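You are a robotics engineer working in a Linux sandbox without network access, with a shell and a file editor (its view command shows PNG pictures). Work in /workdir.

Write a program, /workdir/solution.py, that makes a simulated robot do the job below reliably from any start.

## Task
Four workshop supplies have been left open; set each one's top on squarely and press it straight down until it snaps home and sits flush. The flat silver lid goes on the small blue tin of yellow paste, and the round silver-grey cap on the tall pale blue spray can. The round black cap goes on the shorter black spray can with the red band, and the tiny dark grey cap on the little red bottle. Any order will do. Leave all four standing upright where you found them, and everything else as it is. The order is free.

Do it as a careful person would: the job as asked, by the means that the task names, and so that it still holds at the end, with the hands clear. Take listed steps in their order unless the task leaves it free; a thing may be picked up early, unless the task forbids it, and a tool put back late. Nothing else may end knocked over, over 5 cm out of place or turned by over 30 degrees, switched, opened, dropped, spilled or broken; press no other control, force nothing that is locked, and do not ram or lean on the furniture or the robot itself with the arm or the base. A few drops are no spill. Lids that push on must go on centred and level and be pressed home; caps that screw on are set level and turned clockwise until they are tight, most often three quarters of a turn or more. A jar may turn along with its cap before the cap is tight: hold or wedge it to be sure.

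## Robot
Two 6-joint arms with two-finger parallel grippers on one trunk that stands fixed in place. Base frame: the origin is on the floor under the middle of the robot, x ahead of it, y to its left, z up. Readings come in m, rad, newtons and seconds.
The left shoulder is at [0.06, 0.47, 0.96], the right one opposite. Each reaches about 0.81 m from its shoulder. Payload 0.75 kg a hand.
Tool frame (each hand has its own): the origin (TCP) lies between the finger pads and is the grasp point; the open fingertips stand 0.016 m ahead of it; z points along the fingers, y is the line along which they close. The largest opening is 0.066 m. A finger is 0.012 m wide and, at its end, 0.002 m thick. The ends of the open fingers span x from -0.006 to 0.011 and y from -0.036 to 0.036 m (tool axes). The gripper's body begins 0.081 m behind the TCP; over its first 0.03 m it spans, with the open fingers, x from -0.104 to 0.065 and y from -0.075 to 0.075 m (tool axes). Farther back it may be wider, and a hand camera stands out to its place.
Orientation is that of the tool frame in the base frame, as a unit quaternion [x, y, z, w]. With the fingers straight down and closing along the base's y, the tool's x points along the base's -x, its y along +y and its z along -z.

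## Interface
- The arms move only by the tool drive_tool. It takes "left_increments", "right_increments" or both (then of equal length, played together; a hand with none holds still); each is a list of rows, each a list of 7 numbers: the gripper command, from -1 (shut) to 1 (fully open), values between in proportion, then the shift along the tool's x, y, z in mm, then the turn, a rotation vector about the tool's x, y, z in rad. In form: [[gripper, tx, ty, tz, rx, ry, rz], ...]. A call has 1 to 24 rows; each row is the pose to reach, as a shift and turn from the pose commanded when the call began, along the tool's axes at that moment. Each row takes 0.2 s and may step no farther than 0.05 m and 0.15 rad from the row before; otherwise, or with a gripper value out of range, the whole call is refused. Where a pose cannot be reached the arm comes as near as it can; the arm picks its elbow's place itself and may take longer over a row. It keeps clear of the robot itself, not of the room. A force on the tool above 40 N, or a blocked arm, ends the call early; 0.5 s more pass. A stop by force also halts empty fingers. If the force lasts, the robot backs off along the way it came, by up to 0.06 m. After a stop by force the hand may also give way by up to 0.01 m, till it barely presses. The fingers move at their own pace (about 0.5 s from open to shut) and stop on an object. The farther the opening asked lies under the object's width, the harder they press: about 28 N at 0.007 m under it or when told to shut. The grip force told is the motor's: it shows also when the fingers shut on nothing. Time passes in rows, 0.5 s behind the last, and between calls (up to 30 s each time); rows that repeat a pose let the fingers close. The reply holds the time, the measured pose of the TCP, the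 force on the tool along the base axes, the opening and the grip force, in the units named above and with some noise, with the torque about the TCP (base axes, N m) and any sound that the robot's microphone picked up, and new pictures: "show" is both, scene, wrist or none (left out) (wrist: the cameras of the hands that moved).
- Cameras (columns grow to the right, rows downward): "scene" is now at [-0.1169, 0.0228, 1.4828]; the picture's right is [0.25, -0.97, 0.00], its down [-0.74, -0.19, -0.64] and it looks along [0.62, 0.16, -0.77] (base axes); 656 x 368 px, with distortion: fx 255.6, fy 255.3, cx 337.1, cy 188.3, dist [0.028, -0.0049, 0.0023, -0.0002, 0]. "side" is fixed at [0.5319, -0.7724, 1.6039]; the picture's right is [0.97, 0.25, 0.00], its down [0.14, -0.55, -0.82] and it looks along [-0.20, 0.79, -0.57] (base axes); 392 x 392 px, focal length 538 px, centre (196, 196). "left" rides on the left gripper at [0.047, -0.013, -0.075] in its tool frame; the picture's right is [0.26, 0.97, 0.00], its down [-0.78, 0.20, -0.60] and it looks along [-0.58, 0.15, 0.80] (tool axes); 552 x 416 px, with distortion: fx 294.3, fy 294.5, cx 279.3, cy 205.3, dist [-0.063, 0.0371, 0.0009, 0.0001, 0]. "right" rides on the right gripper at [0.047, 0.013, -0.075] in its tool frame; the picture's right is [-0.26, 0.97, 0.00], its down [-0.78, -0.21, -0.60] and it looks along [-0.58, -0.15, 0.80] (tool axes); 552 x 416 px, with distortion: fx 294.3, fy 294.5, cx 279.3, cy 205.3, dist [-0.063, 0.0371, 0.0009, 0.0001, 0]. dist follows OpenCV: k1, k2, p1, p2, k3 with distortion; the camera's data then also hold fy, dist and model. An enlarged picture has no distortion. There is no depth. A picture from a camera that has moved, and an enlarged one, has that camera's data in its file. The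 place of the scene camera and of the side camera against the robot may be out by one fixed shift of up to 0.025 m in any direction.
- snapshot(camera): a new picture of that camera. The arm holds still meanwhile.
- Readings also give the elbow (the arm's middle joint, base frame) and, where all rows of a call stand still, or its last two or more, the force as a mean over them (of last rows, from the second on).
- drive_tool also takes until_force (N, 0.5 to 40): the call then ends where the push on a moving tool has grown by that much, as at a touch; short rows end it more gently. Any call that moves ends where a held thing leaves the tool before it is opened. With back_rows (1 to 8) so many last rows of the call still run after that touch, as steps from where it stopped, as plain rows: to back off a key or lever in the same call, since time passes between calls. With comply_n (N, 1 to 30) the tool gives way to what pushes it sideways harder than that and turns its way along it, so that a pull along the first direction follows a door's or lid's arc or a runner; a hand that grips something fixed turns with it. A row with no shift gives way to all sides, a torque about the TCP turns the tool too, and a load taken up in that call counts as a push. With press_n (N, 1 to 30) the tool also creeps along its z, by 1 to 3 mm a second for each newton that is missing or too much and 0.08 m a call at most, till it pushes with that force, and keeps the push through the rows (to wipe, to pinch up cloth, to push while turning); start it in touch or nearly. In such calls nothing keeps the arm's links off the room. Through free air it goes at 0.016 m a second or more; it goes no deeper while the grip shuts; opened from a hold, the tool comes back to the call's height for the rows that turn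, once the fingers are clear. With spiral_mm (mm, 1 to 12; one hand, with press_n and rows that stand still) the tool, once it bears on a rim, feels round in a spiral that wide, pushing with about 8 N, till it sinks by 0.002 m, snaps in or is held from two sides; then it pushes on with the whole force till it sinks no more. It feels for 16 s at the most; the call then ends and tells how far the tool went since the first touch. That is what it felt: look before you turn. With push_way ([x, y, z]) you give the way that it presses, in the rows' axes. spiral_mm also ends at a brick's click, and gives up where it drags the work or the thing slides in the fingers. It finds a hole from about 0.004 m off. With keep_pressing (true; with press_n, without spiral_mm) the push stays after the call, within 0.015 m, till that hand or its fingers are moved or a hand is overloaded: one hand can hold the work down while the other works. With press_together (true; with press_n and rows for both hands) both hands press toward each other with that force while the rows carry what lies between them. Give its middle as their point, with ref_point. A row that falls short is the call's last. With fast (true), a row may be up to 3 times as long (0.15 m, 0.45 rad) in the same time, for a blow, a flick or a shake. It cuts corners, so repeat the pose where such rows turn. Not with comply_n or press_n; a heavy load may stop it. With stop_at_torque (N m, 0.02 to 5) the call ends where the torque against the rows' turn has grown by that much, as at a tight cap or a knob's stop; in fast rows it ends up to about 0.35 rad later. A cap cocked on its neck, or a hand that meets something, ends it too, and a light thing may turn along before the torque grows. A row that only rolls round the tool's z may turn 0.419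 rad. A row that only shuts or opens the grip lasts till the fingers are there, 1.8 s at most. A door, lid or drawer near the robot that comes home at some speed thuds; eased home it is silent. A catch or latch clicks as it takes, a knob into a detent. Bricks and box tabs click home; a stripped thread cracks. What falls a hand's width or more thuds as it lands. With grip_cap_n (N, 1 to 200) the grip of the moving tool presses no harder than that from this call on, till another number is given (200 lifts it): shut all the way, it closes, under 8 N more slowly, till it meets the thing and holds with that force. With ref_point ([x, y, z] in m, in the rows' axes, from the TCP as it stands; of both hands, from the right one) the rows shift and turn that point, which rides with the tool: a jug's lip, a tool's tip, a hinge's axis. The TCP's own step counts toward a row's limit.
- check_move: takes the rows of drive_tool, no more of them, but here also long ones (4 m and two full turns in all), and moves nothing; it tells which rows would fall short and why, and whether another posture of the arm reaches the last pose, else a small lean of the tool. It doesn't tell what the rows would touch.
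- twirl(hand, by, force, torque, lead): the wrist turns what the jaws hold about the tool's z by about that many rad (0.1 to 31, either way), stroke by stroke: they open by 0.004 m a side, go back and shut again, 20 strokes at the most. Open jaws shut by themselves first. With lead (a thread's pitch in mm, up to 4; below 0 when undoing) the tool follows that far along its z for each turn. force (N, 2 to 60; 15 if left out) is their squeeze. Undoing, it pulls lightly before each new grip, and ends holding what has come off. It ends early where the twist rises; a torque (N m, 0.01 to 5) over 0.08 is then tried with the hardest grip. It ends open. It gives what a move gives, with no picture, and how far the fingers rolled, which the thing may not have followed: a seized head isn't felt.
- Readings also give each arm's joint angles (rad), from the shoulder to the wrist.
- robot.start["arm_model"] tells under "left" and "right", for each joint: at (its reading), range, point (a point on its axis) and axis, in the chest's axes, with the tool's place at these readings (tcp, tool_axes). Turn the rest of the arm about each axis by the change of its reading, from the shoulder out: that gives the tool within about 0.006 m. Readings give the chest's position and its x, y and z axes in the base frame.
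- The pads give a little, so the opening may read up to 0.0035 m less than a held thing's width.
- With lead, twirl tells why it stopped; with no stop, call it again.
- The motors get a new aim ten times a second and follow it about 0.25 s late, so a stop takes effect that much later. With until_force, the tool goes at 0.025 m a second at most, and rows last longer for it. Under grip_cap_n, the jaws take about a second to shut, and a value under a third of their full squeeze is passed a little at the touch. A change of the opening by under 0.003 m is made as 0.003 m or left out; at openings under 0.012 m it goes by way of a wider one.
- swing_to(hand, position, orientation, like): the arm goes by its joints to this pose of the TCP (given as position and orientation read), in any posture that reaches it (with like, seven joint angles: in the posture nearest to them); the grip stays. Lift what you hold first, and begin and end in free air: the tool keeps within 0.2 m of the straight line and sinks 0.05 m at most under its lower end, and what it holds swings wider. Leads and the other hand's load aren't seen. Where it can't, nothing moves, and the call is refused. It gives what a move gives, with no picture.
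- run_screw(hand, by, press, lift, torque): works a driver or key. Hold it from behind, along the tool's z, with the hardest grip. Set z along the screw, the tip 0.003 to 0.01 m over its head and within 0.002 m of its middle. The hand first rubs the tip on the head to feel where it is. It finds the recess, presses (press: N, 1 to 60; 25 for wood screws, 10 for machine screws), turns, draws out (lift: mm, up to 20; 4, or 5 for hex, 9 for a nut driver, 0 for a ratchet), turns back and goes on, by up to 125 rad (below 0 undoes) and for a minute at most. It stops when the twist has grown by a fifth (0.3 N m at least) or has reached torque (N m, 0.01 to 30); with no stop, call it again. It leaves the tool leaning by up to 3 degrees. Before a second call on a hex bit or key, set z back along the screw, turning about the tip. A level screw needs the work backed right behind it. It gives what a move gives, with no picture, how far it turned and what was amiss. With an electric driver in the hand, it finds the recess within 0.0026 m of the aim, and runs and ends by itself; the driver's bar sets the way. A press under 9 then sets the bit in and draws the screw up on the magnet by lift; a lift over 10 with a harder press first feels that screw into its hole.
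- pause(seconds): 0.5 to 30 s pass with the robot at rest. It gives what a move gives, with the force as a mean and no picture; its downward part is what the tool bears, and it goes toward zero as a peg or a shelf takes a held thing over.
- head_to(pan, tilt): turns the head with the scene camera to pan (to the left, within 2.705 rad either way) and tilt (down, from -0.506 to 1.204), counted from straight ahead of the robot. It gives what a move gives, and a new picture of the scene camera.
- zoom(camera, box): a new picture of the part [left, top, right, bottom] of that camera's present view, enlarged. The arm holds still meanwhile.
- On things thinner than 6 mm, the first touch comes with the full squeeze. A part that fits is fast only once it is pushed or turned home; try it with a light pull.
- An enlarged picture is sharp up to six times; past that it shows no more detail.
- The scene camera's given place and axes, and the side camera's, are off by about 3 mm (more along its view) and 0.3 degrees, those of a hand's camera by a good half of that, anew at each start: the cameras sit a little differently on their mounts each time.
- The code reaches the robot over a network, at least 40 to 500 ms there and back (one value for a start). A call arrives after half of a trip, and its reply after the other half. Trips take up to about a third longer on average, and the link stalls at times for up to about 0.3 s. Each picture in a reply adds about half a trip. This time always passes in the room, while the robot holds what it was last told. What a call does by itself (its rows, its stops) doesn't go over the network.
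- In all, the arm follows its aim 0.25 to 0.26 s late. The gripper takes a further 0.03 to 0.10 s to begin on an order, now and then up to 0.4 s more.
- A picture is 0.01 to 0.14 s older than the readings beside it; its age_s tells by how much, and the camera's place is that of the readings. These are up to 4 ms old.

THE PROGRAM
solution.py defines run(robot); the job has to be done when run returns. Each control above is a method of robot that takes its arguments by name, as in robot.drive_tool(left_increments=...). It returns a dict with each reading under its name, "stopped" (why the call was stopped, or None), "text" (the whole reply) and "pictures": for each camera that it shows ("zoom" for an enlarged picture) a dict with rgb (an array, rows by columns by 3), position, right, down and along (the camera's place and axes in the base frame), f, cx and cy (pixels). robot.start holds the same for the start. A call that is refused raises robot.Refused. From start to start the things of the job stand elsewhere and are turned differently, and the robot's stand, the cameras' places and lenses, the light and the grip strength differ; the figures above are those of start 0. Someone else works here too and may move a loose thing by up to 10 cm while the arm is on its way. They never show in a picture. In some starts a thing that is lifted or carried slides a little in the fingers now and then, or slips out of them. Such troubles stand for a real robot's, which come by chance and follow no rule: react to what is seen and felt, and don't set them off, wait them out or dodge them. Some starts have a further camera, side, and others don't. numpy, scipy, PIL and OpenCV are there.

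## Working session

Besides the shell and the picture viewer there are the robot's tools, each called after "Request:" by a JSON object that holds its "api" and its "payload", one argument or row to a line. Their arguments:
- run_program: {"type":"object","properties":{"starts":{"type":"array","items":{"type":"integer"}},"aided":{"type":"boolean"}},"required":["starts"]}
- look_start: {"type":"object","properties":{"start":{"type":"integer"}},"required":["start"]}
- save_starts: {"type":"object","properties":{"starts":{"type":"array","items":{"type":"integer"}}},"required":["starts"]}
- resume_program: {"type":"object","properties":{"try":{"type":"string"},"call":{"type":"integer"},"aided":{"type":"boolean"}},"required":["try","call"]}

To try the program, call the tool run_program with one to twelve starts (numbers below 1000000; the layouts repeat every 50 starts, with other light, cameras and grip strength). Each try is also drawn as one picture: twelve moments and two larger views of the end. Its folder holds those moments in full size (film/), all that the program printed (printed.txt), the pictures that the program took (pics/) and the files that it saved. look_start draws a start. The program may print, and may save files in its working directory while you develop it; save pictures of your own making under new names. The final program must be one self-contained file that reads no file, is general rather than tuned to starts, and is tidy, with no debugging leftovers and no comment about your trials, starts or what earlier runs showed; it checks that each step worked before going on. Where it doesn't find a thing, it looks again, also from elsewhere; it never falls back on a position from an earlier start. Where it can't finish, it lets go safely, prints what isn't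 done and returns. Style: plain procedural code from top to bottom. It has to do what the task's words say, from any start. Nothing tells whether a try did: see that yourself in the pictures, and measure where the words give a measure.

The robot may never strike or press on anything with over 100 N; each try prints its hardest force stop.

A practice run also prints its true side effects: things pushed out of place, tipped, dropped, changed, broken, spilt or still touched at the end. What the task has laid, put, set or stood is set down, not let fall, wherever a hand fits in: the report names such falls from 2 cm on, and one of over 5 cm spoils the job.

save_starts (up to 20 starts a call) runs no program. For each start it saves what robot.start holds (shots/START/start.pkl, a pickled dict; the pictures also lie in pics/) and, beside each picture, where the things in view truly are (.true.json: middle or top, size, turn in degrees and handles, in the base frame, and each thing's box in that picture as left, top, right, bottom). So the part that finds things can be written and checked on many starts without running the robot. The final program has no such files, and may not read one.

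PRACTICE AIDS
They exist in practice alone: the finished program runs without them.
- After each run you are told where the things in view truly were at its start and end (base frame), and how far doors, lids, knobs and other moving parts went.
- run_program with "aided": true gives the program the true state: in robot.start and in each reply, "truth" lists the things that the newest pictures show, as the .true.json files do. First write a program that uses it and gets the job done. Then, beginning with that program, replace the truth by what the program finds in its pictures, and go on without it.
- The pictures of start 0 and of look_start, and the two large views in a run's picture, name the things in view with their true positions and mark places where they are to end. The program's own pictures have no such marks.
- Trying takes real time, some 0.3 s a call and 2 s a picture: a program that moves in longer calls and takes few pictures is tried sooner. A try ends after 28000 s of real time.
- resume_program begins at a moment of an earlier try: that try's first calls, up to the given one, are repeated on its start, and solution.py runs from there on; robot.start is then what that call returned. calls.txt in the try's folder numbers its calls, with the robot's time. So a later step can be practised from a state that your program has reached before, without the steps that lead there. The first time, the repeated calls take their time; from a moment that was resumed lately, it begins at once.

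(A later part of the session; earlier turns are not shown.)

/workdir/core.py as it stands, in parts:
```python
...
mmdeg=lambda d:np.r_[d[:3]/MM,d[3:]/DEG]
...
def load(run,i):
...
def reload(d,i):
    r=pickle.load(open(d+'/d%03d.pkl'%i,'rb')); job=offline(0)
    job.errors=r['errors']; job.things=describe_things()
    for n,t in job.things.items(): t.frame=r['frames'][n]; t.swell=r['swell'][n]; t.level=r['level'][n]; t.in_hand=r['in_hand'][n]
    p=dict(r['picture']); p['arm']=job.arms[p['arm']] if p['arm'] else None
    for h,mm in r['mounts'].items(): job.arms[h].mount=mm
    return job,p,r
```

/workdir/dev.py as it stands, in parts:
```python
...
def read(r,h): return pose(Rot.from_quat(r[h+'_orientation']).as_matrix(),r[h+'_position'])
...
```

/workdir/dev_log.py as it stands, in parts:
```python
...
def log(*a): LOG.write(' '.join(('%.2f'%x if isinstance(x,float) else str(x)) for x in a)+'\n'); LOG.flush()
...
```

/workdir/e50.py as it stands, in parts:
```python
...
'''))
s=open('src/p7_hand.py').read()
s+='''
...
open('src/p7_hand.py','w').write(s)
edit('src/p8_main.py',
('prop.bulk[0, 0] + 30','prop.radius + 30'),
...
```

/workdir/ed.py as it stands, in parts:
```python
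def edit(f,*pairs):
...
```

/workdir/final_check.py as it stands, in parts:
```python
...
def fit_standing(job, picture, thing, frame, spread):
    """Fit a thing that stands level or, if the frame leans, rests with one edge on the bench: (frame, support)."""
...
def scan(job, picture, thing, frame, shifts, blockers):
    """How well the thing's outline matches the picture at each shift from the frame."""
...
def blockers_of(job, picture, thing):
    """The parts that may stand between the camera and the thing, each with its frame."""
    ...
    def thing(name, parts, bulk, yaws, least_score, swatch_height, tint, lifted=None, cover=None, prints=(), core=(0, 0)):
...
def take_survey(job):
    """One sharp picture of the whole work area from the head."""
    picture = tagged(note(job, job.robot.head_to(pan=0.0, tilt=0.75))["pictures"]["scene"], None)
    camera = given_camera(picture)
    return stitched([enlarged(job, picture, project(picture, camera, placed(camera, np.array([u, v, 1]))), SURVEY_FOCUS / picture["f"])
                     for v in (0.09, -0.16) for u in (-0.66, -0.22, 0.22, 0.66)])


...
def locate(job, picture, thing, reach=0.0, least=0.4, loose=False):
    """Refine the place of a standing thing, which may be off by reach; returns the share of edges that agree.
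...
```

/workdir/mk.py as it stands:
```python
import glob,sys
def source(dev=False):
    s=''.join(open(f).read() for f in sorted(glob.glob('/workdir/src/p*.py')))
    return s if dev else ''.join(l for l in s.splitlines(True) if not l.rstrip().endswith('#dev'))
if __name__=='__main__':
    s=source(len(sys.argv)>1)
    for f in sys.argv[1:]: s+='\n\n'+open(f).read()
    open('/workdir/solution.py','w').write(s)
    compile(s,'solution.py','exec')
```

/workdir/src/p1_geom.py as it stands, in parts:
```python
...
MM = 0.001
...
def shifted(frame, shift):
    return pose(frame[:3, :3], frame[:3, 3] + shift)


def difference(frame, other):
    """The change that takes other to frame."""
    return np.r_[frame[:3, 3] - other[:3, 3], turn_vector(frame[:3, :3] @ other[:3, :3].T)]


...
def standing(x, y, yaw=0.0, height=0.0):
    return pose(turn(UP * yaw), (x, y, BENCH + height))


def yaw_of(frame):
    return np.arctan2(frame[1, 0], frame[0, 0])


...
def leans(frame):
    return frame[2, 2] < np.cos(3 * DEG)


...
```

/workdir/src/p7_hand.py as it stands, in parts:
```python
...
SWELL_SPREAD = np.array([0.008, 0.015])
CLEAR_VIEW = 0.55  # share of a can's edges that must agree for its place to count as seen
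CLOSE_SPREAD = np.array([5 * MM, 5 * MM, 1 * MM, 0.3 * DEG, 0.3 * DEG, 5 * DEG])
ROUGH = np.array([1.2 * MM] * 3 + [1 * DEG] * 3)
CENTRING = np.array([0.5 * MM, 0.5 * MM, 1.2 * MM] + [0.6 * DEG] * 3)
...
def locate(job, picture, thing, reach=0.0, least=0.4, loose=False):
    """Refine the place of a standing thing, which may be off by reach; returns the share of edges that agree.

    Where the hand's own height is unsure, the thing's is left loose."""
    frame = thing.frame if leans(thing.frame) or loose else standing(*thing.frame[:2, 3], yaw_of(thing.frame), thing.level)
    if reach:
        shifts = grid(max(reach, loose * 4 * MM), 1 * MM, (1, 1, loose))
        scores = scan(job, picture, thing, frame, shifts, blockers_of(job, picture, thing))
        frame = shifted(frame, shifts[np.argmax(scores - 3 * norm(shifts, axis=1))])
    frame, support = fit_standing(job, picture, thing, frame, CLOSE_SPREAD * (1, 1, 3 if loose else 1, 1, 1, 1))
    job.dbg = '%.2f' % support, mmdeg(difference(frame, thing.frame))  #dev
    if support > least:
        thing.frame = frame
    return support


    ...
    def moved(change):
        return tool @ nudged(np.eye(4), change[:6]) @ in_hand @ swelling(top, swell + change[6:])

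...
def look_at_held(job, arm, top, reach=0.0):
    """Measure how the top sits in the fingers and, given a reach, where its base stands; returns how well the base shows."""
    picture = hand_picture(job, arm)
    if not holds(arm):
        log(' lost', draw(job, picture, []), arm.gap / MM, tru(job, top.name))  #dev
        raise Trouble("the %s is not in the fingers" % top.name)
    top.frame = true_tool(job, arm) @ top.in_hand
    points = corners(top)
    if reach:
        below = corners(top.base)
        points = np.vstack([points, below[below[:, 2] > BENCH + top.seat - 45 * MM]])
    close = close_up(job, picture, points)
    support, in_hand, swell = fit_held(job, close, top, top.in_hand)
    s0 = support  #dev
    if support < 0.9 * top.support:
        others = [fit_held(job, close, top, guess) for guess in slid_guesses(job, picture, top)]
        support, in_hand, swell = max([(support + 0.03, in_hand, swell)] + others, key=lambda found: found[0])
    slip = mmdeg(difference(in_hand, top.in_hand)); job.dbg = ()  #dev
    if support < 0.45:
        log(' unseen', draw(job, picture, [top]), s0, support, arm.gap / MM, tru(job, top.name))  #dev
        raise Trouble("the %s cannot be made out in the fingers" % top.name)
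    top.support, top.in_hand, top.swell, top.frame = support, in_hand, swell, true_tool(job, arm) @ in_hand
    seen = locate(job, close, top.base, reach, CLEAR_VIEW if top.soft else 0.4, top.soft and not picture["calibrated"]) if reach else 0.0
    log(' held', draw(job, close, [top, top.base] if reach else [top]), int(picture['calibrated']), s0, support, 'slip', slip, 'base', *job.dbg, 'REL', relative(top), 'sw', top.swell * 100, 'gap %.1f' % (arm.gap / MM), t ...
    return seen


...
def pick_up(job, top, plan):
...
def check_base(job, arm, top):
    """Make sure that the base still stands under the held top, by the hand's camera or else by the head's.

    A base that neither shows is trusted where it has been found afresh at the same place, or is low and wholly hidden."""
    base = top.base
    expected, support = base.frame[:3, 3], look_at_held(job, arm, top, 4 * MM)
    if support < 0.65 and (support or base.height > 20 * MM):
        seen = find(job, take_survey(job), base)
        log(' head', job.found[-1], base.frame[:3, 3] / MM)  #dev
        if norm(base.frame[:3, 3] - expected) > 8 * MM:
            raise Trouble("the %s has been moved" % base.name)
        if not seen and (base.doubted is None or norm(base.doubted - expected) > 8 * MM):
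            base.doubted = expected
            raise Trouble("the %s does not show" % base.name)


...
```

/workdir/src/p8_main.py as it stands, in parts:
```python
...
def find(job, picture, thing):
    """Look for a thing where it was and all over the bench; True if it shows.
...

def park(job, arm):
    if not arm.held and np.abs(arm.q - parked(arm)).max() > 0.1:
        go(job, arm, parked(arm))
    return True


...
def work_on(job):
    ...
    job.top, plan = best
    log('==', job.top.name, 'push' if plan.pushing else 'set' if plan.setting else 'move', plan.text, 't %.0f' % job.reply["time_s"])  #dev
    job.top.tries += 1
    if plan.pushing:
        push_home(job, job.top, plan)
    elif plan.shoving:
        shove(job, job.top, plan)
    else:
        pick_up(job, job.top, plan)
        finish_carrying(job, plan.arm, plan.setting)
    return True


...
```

View /workdir/v/a.png

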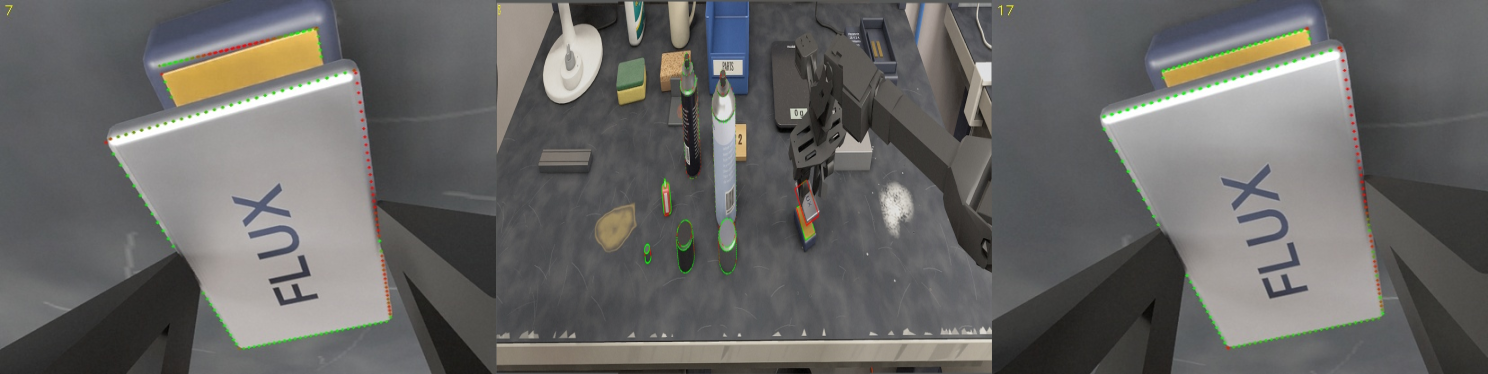

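```bash
cd /workdir && cat > t52.py <<'EOF'
import glob,re,pickle,numpy as np
n=0
for d in sorted(glob.glob('runs/0[23]*_start*')):
    if d[5:8] in('022','023','024','026','027','028','031','032','033'): continue
    try: L=open(d+'/log.txt').read().split('\n')
    except: continue
    n+=1; last=None; cur=None
    for l in L:
        if l.startswith('=='): cur=l[3:].split(' set')[0].split(' move')[0].split(' push')[0]
        if l.startswith('FOUND'):
            r=pickle.load(open(d+'/d%03d.pkl'%int(l.split()[1]),'rb')); f=r['frames']
            if last:
                for k in f:
                    if k!=cur and f[k] is not None and last[k] is not None and np.linalg.norm(f[k][:2,3]-last[k][:2,3])>.01: print(d,k,cur,(last[k][:2,3]*1e3).round(),(f[k][:2,3]*1e3).round())
            last=f
print(n)
EOF
python t52.py; grep -h "^ held.* base [01].*tin:" runs/02[159]*/log.txt runs/03*/log.txt | sed 's/.* base \([01]\.[0-9]*\) \(\[[^]]*\]\).*/\1 \2/' | grep -v '^0.00' | sort | awk '{printf "%s | ", $0; if (NR%3==0) print ""}'
```

```text
runs/025_start112 black can black cap [554. 112.] [548. 102.]
runs/034_start202 tin lid [437. -46.] [ 409. -127.]
47
0.14 [ 5.3  4.3  0.   0.   0.  -1. ] | 0.34 [-2.2 -0.7  0.   0.  -0.   1.9] | 0.49 [-0.3 -1.2 -0.   0.   0.  -2.6] | 
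0.50 [-0.4 -1.3 -0.   0.   0.  -3.1] | 0.59 [ 0.6 -0.6  0.2 -0.  -0.  -0.3] | 0.61 [-0.9  0.6  0.  -0.  -0.  -1.9] | 
0.82 [-1.3  0.3 -0.  -0.  -0.  -0. ] | 0.85 [-0.1  0.3  0.3  0.   0.  -0.2] | 0.85 [-0.9  0.  -0.   0.  -0.  -0. ] | 
0.85 [-1.1  0.4 -0.1  0.  -0.   0.2] | 0.86 [-1.2 -0.8 -0.   0.  -0.  -0.6] | 0.87 [ 0.2  1.  -0.3 -0.  -0.   0. ] | 
0.87 [-0.9 -0.3 -0.   0.  -0.  -0.4] | 0.87 [-0.9 -0.5  0.   0.  -0.  -0.6] | 0.88 [ 0.1 -0.   0.   0.   0.  -0. ] | 
0.89 [-1.5  0.3 -0.  -0.  -0.   0. ] | 0.90 [-1.5  1.6 -0.2 -0.  -0.   0.3] | 0.91 [-1.4 -0.  -0.2  0.  -0.  -0.2] | 
0.95 [ 0.5  0.7  0.1  0.   0.  -0.3] | 0.95 [ 1.  -0.  -0.  -0.  -0.   0.2] | 0.96 [ 0.   0.5  0.1  0.   0.  -0.1] | 
0.96 [ 0. -0. -0.  0.  0.  0.] | 0.96 [ 0.2 -0.3 -0.  -0.  -0.   0.1] | 0.96 [ 0.3  0.1 -0.  -0.   0.   0.1] | 
0.96 [-0.  -0.1  0.   0.  -0.  -0. ] | 0.96 [-0.1 -0.3 -0.3  0.   0.  -0. ] | 0.96 [-0.2  0.  -0.1  0.  -0.  -0.1] | 
0.97 [ 0.   0.  -0.   0.   0.  -0.1] | 0.97 [ 0.  -0.  -0.2  0.   0.   0.1] | 0.97 [ 0.  0.  0. -0. -0.  0.] | 
0.97 [ 0.1 -0.1 -0.   0.   0.  -0. ] | 0.97 [ 0.2  0.1 -0.   0.   0.  -0.1] | 0.97 [ 0.2 -0.  -0.1  0.  -0.  -0. ] | 
0.97 [ 0.2 -0.2 -0.1  0.  -0.  -0. ] | 0.97 [-0.  -0.1  0.1 -0.  -0.  -0.2] | 0.97 [-0.  -0.1 -0.1  0.  -0.  -0.1] | 
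0.97 [-0.1 -0.  -0.2  0.   0.   0.1] | 0.97 [-0.2 -0.2 -0.   0.   0.  -0.1] | 0.97 [-0.3  0.3  0.1  0.   0.  -0.1] | 
0.97 [-0.3  0.4 -0.  -0.  -0.   0.1] | 0.97 [-0.3 -0.2  0.  -0.  -0.  -0.3] | 0.97 [-0.3 -0.2 -0.   0.  -0.  -0.2] | 
0.97 [-0.3 -0.3  0.   0.  -0.  -0.1] | 0.97 [-0.3 -0.3  0.1 -0.  -0.   0. ] | 0.97 [-0.4 -0.1 -0.  -0.   0.  -0.1] | 
0.97 [-0.4 -0.1 -0.  -0.  -0.   0.1] | 0.97 [-0.5 -0.1  0.  -0.   0.   0.1] | 0.98 [ 0.   0.   0.  -0.   0.   0.1] | 
0.98 [ 0.   0.  -0.1  0.   0.  -0. ] | 0.98 [ 0.   0.2  0.  -0.  -0.  -0.1] | 0.98 [ 0.  -0.1 -0.1  0.  -0.   0. ] | 
0.98 [ 0.  -0.2 -0.   0.  -0.  -0.1] | 0.98 [ 0.1  0.2 -0.1 -0.   0.  -0.1] | 0.98 [ 0.1 -0.  -0.2  0.   0.   0.2] | 
0.98 [ 0.1 -0.1 -0.  -0.  -0.  -0. ] | 0.98 [ 0.1 -0.2  0.  -0.  -0.   0. ] | 0.98 [ 0.2  0.  -0.1  0.   0.   0.2] | 
0.98 [ 0.2 -0.   0.1  0.   0.   0.1] | 0.98 [ 0.2 -0.1  0.  -0.  -0.   0.1] | 0.98 [ 0.3  0.2 -0.   0.   0.  -0. ] | 
0.98 [ 1.6  0.   0.1 -0.   0.   0.1] | 0.98 [-0.1  0.1  0.  -0.   0.  -0.1] | 0.98 [-0.1  0.2 -0.1  0.   0.  -0.1] | 
0.98 [-0.1  0.4 -0.1 -0.   0.   0. ] | 0.98 [-0.1 -0.1 -0.   0.   0.  -0.1] | 0.98 [-0.1 -0.1 -0.   0.  -0.  -0.1] | 
0.98 [-0.1 -0.2  0.   0.   0.  -0. ] | 0.98 [-0.1 -0.2 -0.1  0.   0.   0. ] | 0.98 [-0.2  0.   0.1  0.   0.  -0.2] | 
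0.98 [-0.2 -0.  -0.2  0.  -0.   0. ] | 0.98 [-0.3  0.   0.   0.   0.  -0. ] | 0.98 [-0.3  0.3  0.  -0.  -0.  -0.3] | 
0.98 [-0.3 -0.2  0.  -0.   0.  -0.1] | 0.98 [-0.3 -0.2 -0.1  0.   0.  -0. ] | 0.98 [-0.3 -0.3 -0.1  0.  -0.  -0.2] | 
0.98 [-0.4  0.   0.1 -0.   0.  -0.1] | 0.98 [-0.4  0.2 -0.   0.   0.  -0.1] | 0.98 [-0.5  0.7  0.1 -0.   0.   0.3] | 
0.98 [-0.5 -1.1  0.   0.   0.   0.2] | 0.99 [ 0.2  0.2  0.  -0.  -0.   0. ] | 0.99 [ 0.2 -0.   0.1 -0.   0.   0. ] | 
0.99 [-0.  -0.1  0.1 -0.   0.  -0.1] | 0.99 [-0.2  0.1 -0.   0.   0.  -0.1] | 0.99 [-0.2  0.1 -0.1  0.  -0.   0.2] | 
0.99 [-0.2 -0.1 -0.2  0.  -0.  -0.1] | 0.99 [-0.3  0.  -0.1  0.  -0.   0. ] | 0.99 [-0.5  0.1  0.2 -0.   0.   0. ] | 
```

```bash
cd /workdir && grep -h "^ held.* base [01].*bottle:" runs/02[15]*/log.txt runs/03*/log.txt | sed 's/.* base \([01]\.[0-9]*\) \(\[[^]]*\]\).*/\1 \2/' | sort | head -24 | awk '{printf "%s | ", $0; if (NR%3==0) print ""}'; cat > t53.py <<'EOF'
from core import *
import re,multiprocessing as mp
cv2.setNumThreads(1)
cases=[]
for d in sorted(glob.glob('runs/03[04]_start*')+glob.glob('runs/025_start*')):
    for l in open(d+'/log.txt'):
        m=re.match(r' held (\d+) .* base ([01]\.\d+) .*tin:',l)
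        if m and 0<float(m[2])<.95: cases.append((d,int(m[1]),float(m[2])))
def one(c):
    d,i,s=c; job,p,r=reload(d,i); j0,_,r0=reload(d,i-1); tin=job.things['tin']; tin.frame=r0['frames']['tin']; f0=tin.frame
    o='%s %d %.2f:'%(d[5:],i,s)
    for reach in (0,2*MM,4*MM):
        tin.frame=f0; sup=locate(job,p,tin,reach,0.); o+='  %.2f %s'%(sup,mmdeg(difference(tin.frame,f0))[[0,1,5]].round(1))
    return o
for o in mp.Pool(2).map(one,cases): print(o)
EOF
export OMP_NUM_THREADS=1; python t53.py
```

```text
0.45 [-2.5 -0.2  0.3 -0.  -0.   0.6] | 0.57 [ -0.8  -1.4  -0.3   0.   -0.  -12.5] | 0.60 [-4.1  0.5  1.   0.1  0.   7.7] | 
0.66 [ 0.4 -0.   0.   0.1  0.   3.8] | 0.67 [ 0.2 -1.6 -0.  -0.   0.  -8.5] | 0.69 [ 0.1 -1.3  0.1 -0.   0.  -9.3] | 
0.69 [ 0.2  0.1  0.6  0.1  0.1 -0.4] | 0.70 [-0.3  0.3 -0.1  0.1  0.  -4.9] | 0.70 [-0.5  0.  -0.   0.1 -0.   0.2] | 
0.70 [-0.8  0.2 -0.2 -0.  -0.  -1.1] | 0.71 [ 0.   0.2  0.4 -0.  -0.1 -1. ] | 0.71 [ 0.1  0.2  0.4 -0.1 -0.  -1.6] | 
0.71 [-0.   0.1  0.3 -0.  -0.1 -1. ] | 0.72 [ 0.1 -0.4  0.1  0.   0.  -3.9] | 0.72 [ 0.3  0.2  0.2 -0.1  0.1  0.1] | 
0.72 [-0.  -0.1 -0.1 -0.   0.  -0.2] | 0.72 [-0.3  0.2 -0.3  0.   0.1 -3.9] | 0.73 [ 0.2 -0.1  0.5 -0.1 -0.1  0.1] | 
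0.73 [ 0.3  0.1  0.5 -0.   0.1 -0.5] | 0.73 [ 0.4  0.1  0.4 -0.1  0.1  0.5] | 0.73 [-0.   0.3  0.1 -0.  -0.  -0.2] | 
0.73 [-0.1 -0.1  0.4  0.   0.1 -0.1] | 0.73 [-0.7 -0.3 -0.3  0.  -0.  -2.2] | 0.74 [ 0.2 -0.4 -0.1 -0.   0.  -2.4] | 
025_start112 8 0.85:  0.97 [0.2 0.2 0.1]  0.85 [-0.9  0.1 -0. ]  0.85 [-0.9  0.1 -0. ]
025_start113 7 0.61:  0.96 [0.  0.1 0. ]  0.96 [0.  0.1 0. ]  0.83 [0.3 2.2 0. ]
025_start113 29 0.87:  0.96 [ 0.2 -0.3  0.2]  0.87 [0.3 1.  0. ]  0.87 [0.3 1.  0. ]
025_start113 30 0.85:  0.85 [-0.1  0.4 -0.2]  0.85 [-0.1  0.4 -0.2]  0.85 [-0.1  0.4 -0.2]
025_start118 8 0.85:  0.97 [0.1 0.3 0.1]  0.85 [-1.2  0.4  0.2]  0.85 [-1.2  0.4  0.2]
025_start127 13 0.91:  0.98 [ 0.1 -0.2 -0.1]  0.91 [-1.3 -0.1 -0.2]  0.91 [-1.3 -0.1 -0.2]
025_start129 8 0.88:  0.88 [ 0.1 -0.1 -0. ]  0.88 [ 0.1 -0.1 -0. ]  0.88 [ 0.1 -0.1 -0. ]
030_start155 16 0.59:  0.97 [0. 1. 0.]  0.59 [ 0.6 -0.6 -0.3]  0.00 [0. 0. 0.]
030_start168 8 0.82:  0.98 [0.1 0.2 0. ]  0.82 [-1.3  0.3 -0. ]  0.82 [-1.3  0.3 -0. ]
034_start201 7 0.50:  0.97 [-0.2  0.3 -0.1]  0.50 [-0.4 -1.2 -3.1]  0.50 [-0.4 -1.2 -3.1]
034_start202 7 0.14:  0.05 [-0.7 -0.1  0.7]  0.05 [-1.9  0.9  0.3]  0.14 [ 5.3  4.3 -1. ]
034_start203 8 0.89:  0.98 [0.1 0.3 0. ]  0.89 [-1.5  0.2  0. ]  0.89 [-1.5  0.2  0. ]
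034_start206 7 0.90:  0.97 [-0.  -0.1  0.1]  0.90 [-1.3  1.6  0.3]  0.90 [-1.3  1.6  0.3]
034_start208 17 0.34:  0.30 [-0.2  0.3  2.3]  0.34 [-2.1 -0.8  1.9]  0.34 [-2.1 -0.8  1.9]
034_start212 8 0.87:  0.97 [-0.1 -0.2 -0.1]  0.87 [-0.9 -0.3 -0.4]  0.87 [-0.9 -0.3 -0.4]
```

```bash
cd /workdir && cat > t54.py <<'EOF'
from core import *
import re,multiprocessing as mp
cv2.setNumThreads(1)
cases=[]
for d in sorted(glob.glob('runs/03[04]_start*')+glob.glob('runs/025_start*')):
    for l in open(d+'/log.txt'):
        m=re.match(r' held (\d+) (\d) .* base ([01]\.\d+) .*(bottle|black can|blue can):',l)
        if m and float(m[3])>0: cases.append((d,int(m[1]),float(m[3]),m[4],int(m[2])))
def one(c):
    d,i,s,n,cal=c; job,p,r=reload(d,i); j0,_,r0=reload(d,i-1); th=job.things[n]; f0=r0['frames'][n]; out=[]
    for reach in (0,4*MM):
        th.frame=f0; sup=locate(job,p,th,reach,0.,n!='bottle' and not cal); out.append((sup,mmdeg(difference(th.frame,f0))))
    return c,out
R=mp.Pool(2).map(one,cases)
print(len(R))
for c,((s0,d0),(s1,d1)) in R:
    if norm(d0[:3]-d1[:3])>.8: print(c[0][5:],c[1:],'%.2f'%s0,d0[[0,1,2,5]].round(1),'%.2f'%s1,d1[[0,1,2,5]].round(1))
EOF
export OMP_NUM_THREADS=1; time python t54.py
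```

```text
411
025_start113 (61, 0.52, 'blue can', 0) 0.61 [-0.4  0.8 -0.3 -0. ] 0.59 [ 0.3  1.3 -0.7  0. ]
025_start113 (62, 0.72, 'blue can', 0) 0.81 [ 0.3  0.1 -0.2  0. ] 0.78 [ 1.   0.6 -0.5  0. ]
025_start114 (28, 0.53, 'black can', 0) 0.70 [-1.5 -0.5  2.8  0. ] 0.74 [-3.  -0.1  3.8  0. ]
025_start114 (29, 0.46, 'black can', 0) 0.44 [-0.9 -0.2  0.3 -0. ] 0.59 [-3.6  0.8  2.4  0. ]
025_start114 (30, 0.51, 'black can', 0) 0.58 [-2.9  1.4  1.8 -0. ] 0.63 [-3.7  1.7  2.4 -0. ]
025_start116 (41, 0.66, 'blue can', 0) 0.75 [ 1.  -0.  -0.7  0. ] 0.74 [ 1.9 -0.5 -1.4 -0. ]
025_start118 (39, 0.61, 'blue can', 0) 0.65 [-0.4  0.4  0.2  0. ] 0.63 [ 0.4 -0.  -0.2  0. ]
025_start119 (41, 0.67, 'blue can', 0) 0.72 [ 0.5 -0.2  0.   0. ] 0.70 [ 1.3  0.6 -0.7  0. ]
030_start157 (30, 0.56, 'black can', 0) 0.53 [ 0.7 -0.  -0.2 -0. ] 0.56 [ 2.3 -0.1 -1.  -0. ]
030_start164 (28, 0.78, 'black can', 0) 0.73 [-2.3 -0.7  2.   0. ] 0.78 [-3.8 -0.3  2.9  0. ]
030_start164 (30, 0.62, 'black can', 0) 0.70 [ 0.4  0.  -0.3  0. ] 0.63 [ 3.2 -0.4 -2.1 -0. ]
030_start164 (39, 0.55, 'blue can', 0) 0.45 [-1.   0.1  0.8 -0. ] 0.55 [-0.8  0.3 -0.4  0. ]
030_start167 (39, 0.53, 'blue can', 0) 0.36 [-0.9 -0.7  1.  -0. ] 0.53 [-1.8 -1.2 -0.1 -0. ]
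030_start167 (40, 0.78, 'blue can', 0) 0.78 [-1.4 -1.2 -0.4 -0. ] 0.75 [-0.8 -0.9 -0.8 -0. ]
030_start170 (30, 0.7, 'black can', 0) 0.67 [ 0.6  0.3 -0.3  0. ] 0.70 [ 1.5  0.2 -0.8  0. ]
030_start172 (41, 0.48, 'blue can', 0) 0.48 [-0.8 -0.6 -0.2 -0. ] 0.48 [-2.  -1.3  0.5  0. ]
030_start174 (41, 0.59, 'blue can', 0) 0.58 [-0.6  0.1 -0.6 -0. ] 0.59 [-1.6 -0.5 -0.1 -0. ]
030_start175 (40, 0.61, 'blue can', 0) 0.62 [-0.7  0.3 -0.   0. ] 0.62 [-1.5  0.7  0.3 -0. ]
034_start206 (39, 0.58, 'blue can', 0) 0.61 [-1.9  0.5 -0.4 -0. ] 0.58 [-1.1 -0.1 -1.1 -0. ]
034_start208 (47, 0.54, 'blue can', 0) 0.44 [-1.6  0.4  1.6  0. ] 0.54 [-2.7  1.   0.6 -0. ]
034_start212 (28, 0.84, 'black can', 0) 0.78 [-1.6 -0.4  1.  -0. ] 0.84 [-2.2 -0.2  1.6 -0. ]
034_start212 (41, 0.81, 'blue can', 1) 0.63 [ 0.5  1.6  0.2 -0. ] 0.81 [-2.   0.1  0.2  0. ]
034_start216 (39, 0.42, 'blue can', 0) 0.39 [-0.2 -0.   0.8 -0. ] 0.42 [-2.   0.7  0.5  0. ]
real	0m22.325s
user	0m40.098s
sys	0m2.848s
```

```bash
cd /workdir && cat > e51.py <<'EOF'
from ed import edit
edit('src/p7_hand.py',
('''    frame = thing.frame if leans(thing.frame) or loose else standing(*thing.frame[:2, 3], yaw_of(thing.frame), thing.level)
''','''    starts = [thing.frame if leans(thing.frame) or loose else standing(*thing.frame[:2, 3], yaw_of(thing.frame), thing.level)]
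'''),
('''        scores = scan(job, picture, thing, frame, shifts, blockers_of(job, picture, thing))
        frame = shifted(frame, shifts[np.argmax(scores - 3 * norm(shifts, axis=1))])
    frame, support = fit_standing(job, picture, thing, frame, CLOSE_SPREAD * (1, 1, 3 if loose else 1, 1, 1, 1))
''','''        scores = scan(job, picture, thing, starts[0], shifts, blockers_of(job, picture, thing))
        starts.append(shifted(starts[0], shifts[np.argmax(scores - 3 * norm(shifts, axis=1))]))
    spread = CLOSE_SPREAD * (1, 1, 3 if loose else 1, 1, 1, 1)
    frame, support = max((fit_standing(job, picture, thing, start, spread) for start in starts), key=lambda found: found[1])
'''),
("CLEAR_VIEW if top.soft else 0.4,","CLEAR_VIEW if top.soft else SURE_VIEW,"),
('''CLEAR_VIEW = 0.55  # share of a can's edges that must agree for its place to count as seen
''','''CLEAR_VIEW = 0.55  # share of a can's edges that must agree for its place to count as seen
SURE_VIEW = 0.65  # the same for the small things, and for a can to need no second look
'''),
("if support < 0.65 and (support","if support < SURE_VIEW and (support"))
edit('src/p8_main.py',
('''def park(job, arm):''','''def follow(job, thing):
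    """Take a thing's new place if the head sees that it has been moved."""
    before = thing.frame
    find(job, take_survey(job), thing)
    log(' follow', *job.found[-3:], (thing.frame[:3, 3] - before[:3, 3]) / MM)  #dev
    if norm(thing.frame[:3, 3] - before[:3, 3]) < 5 * MM:
        thing.frame = before


def park(job, arm):'''),
('''        pick_up(job, job.top, plan)
''','''        pick_up(job, job.top, plan)
        follow(job, job.top.base)
'''))
EOF
python e51.py && python mk.py dev_log.py
```

```text
(no output)
```

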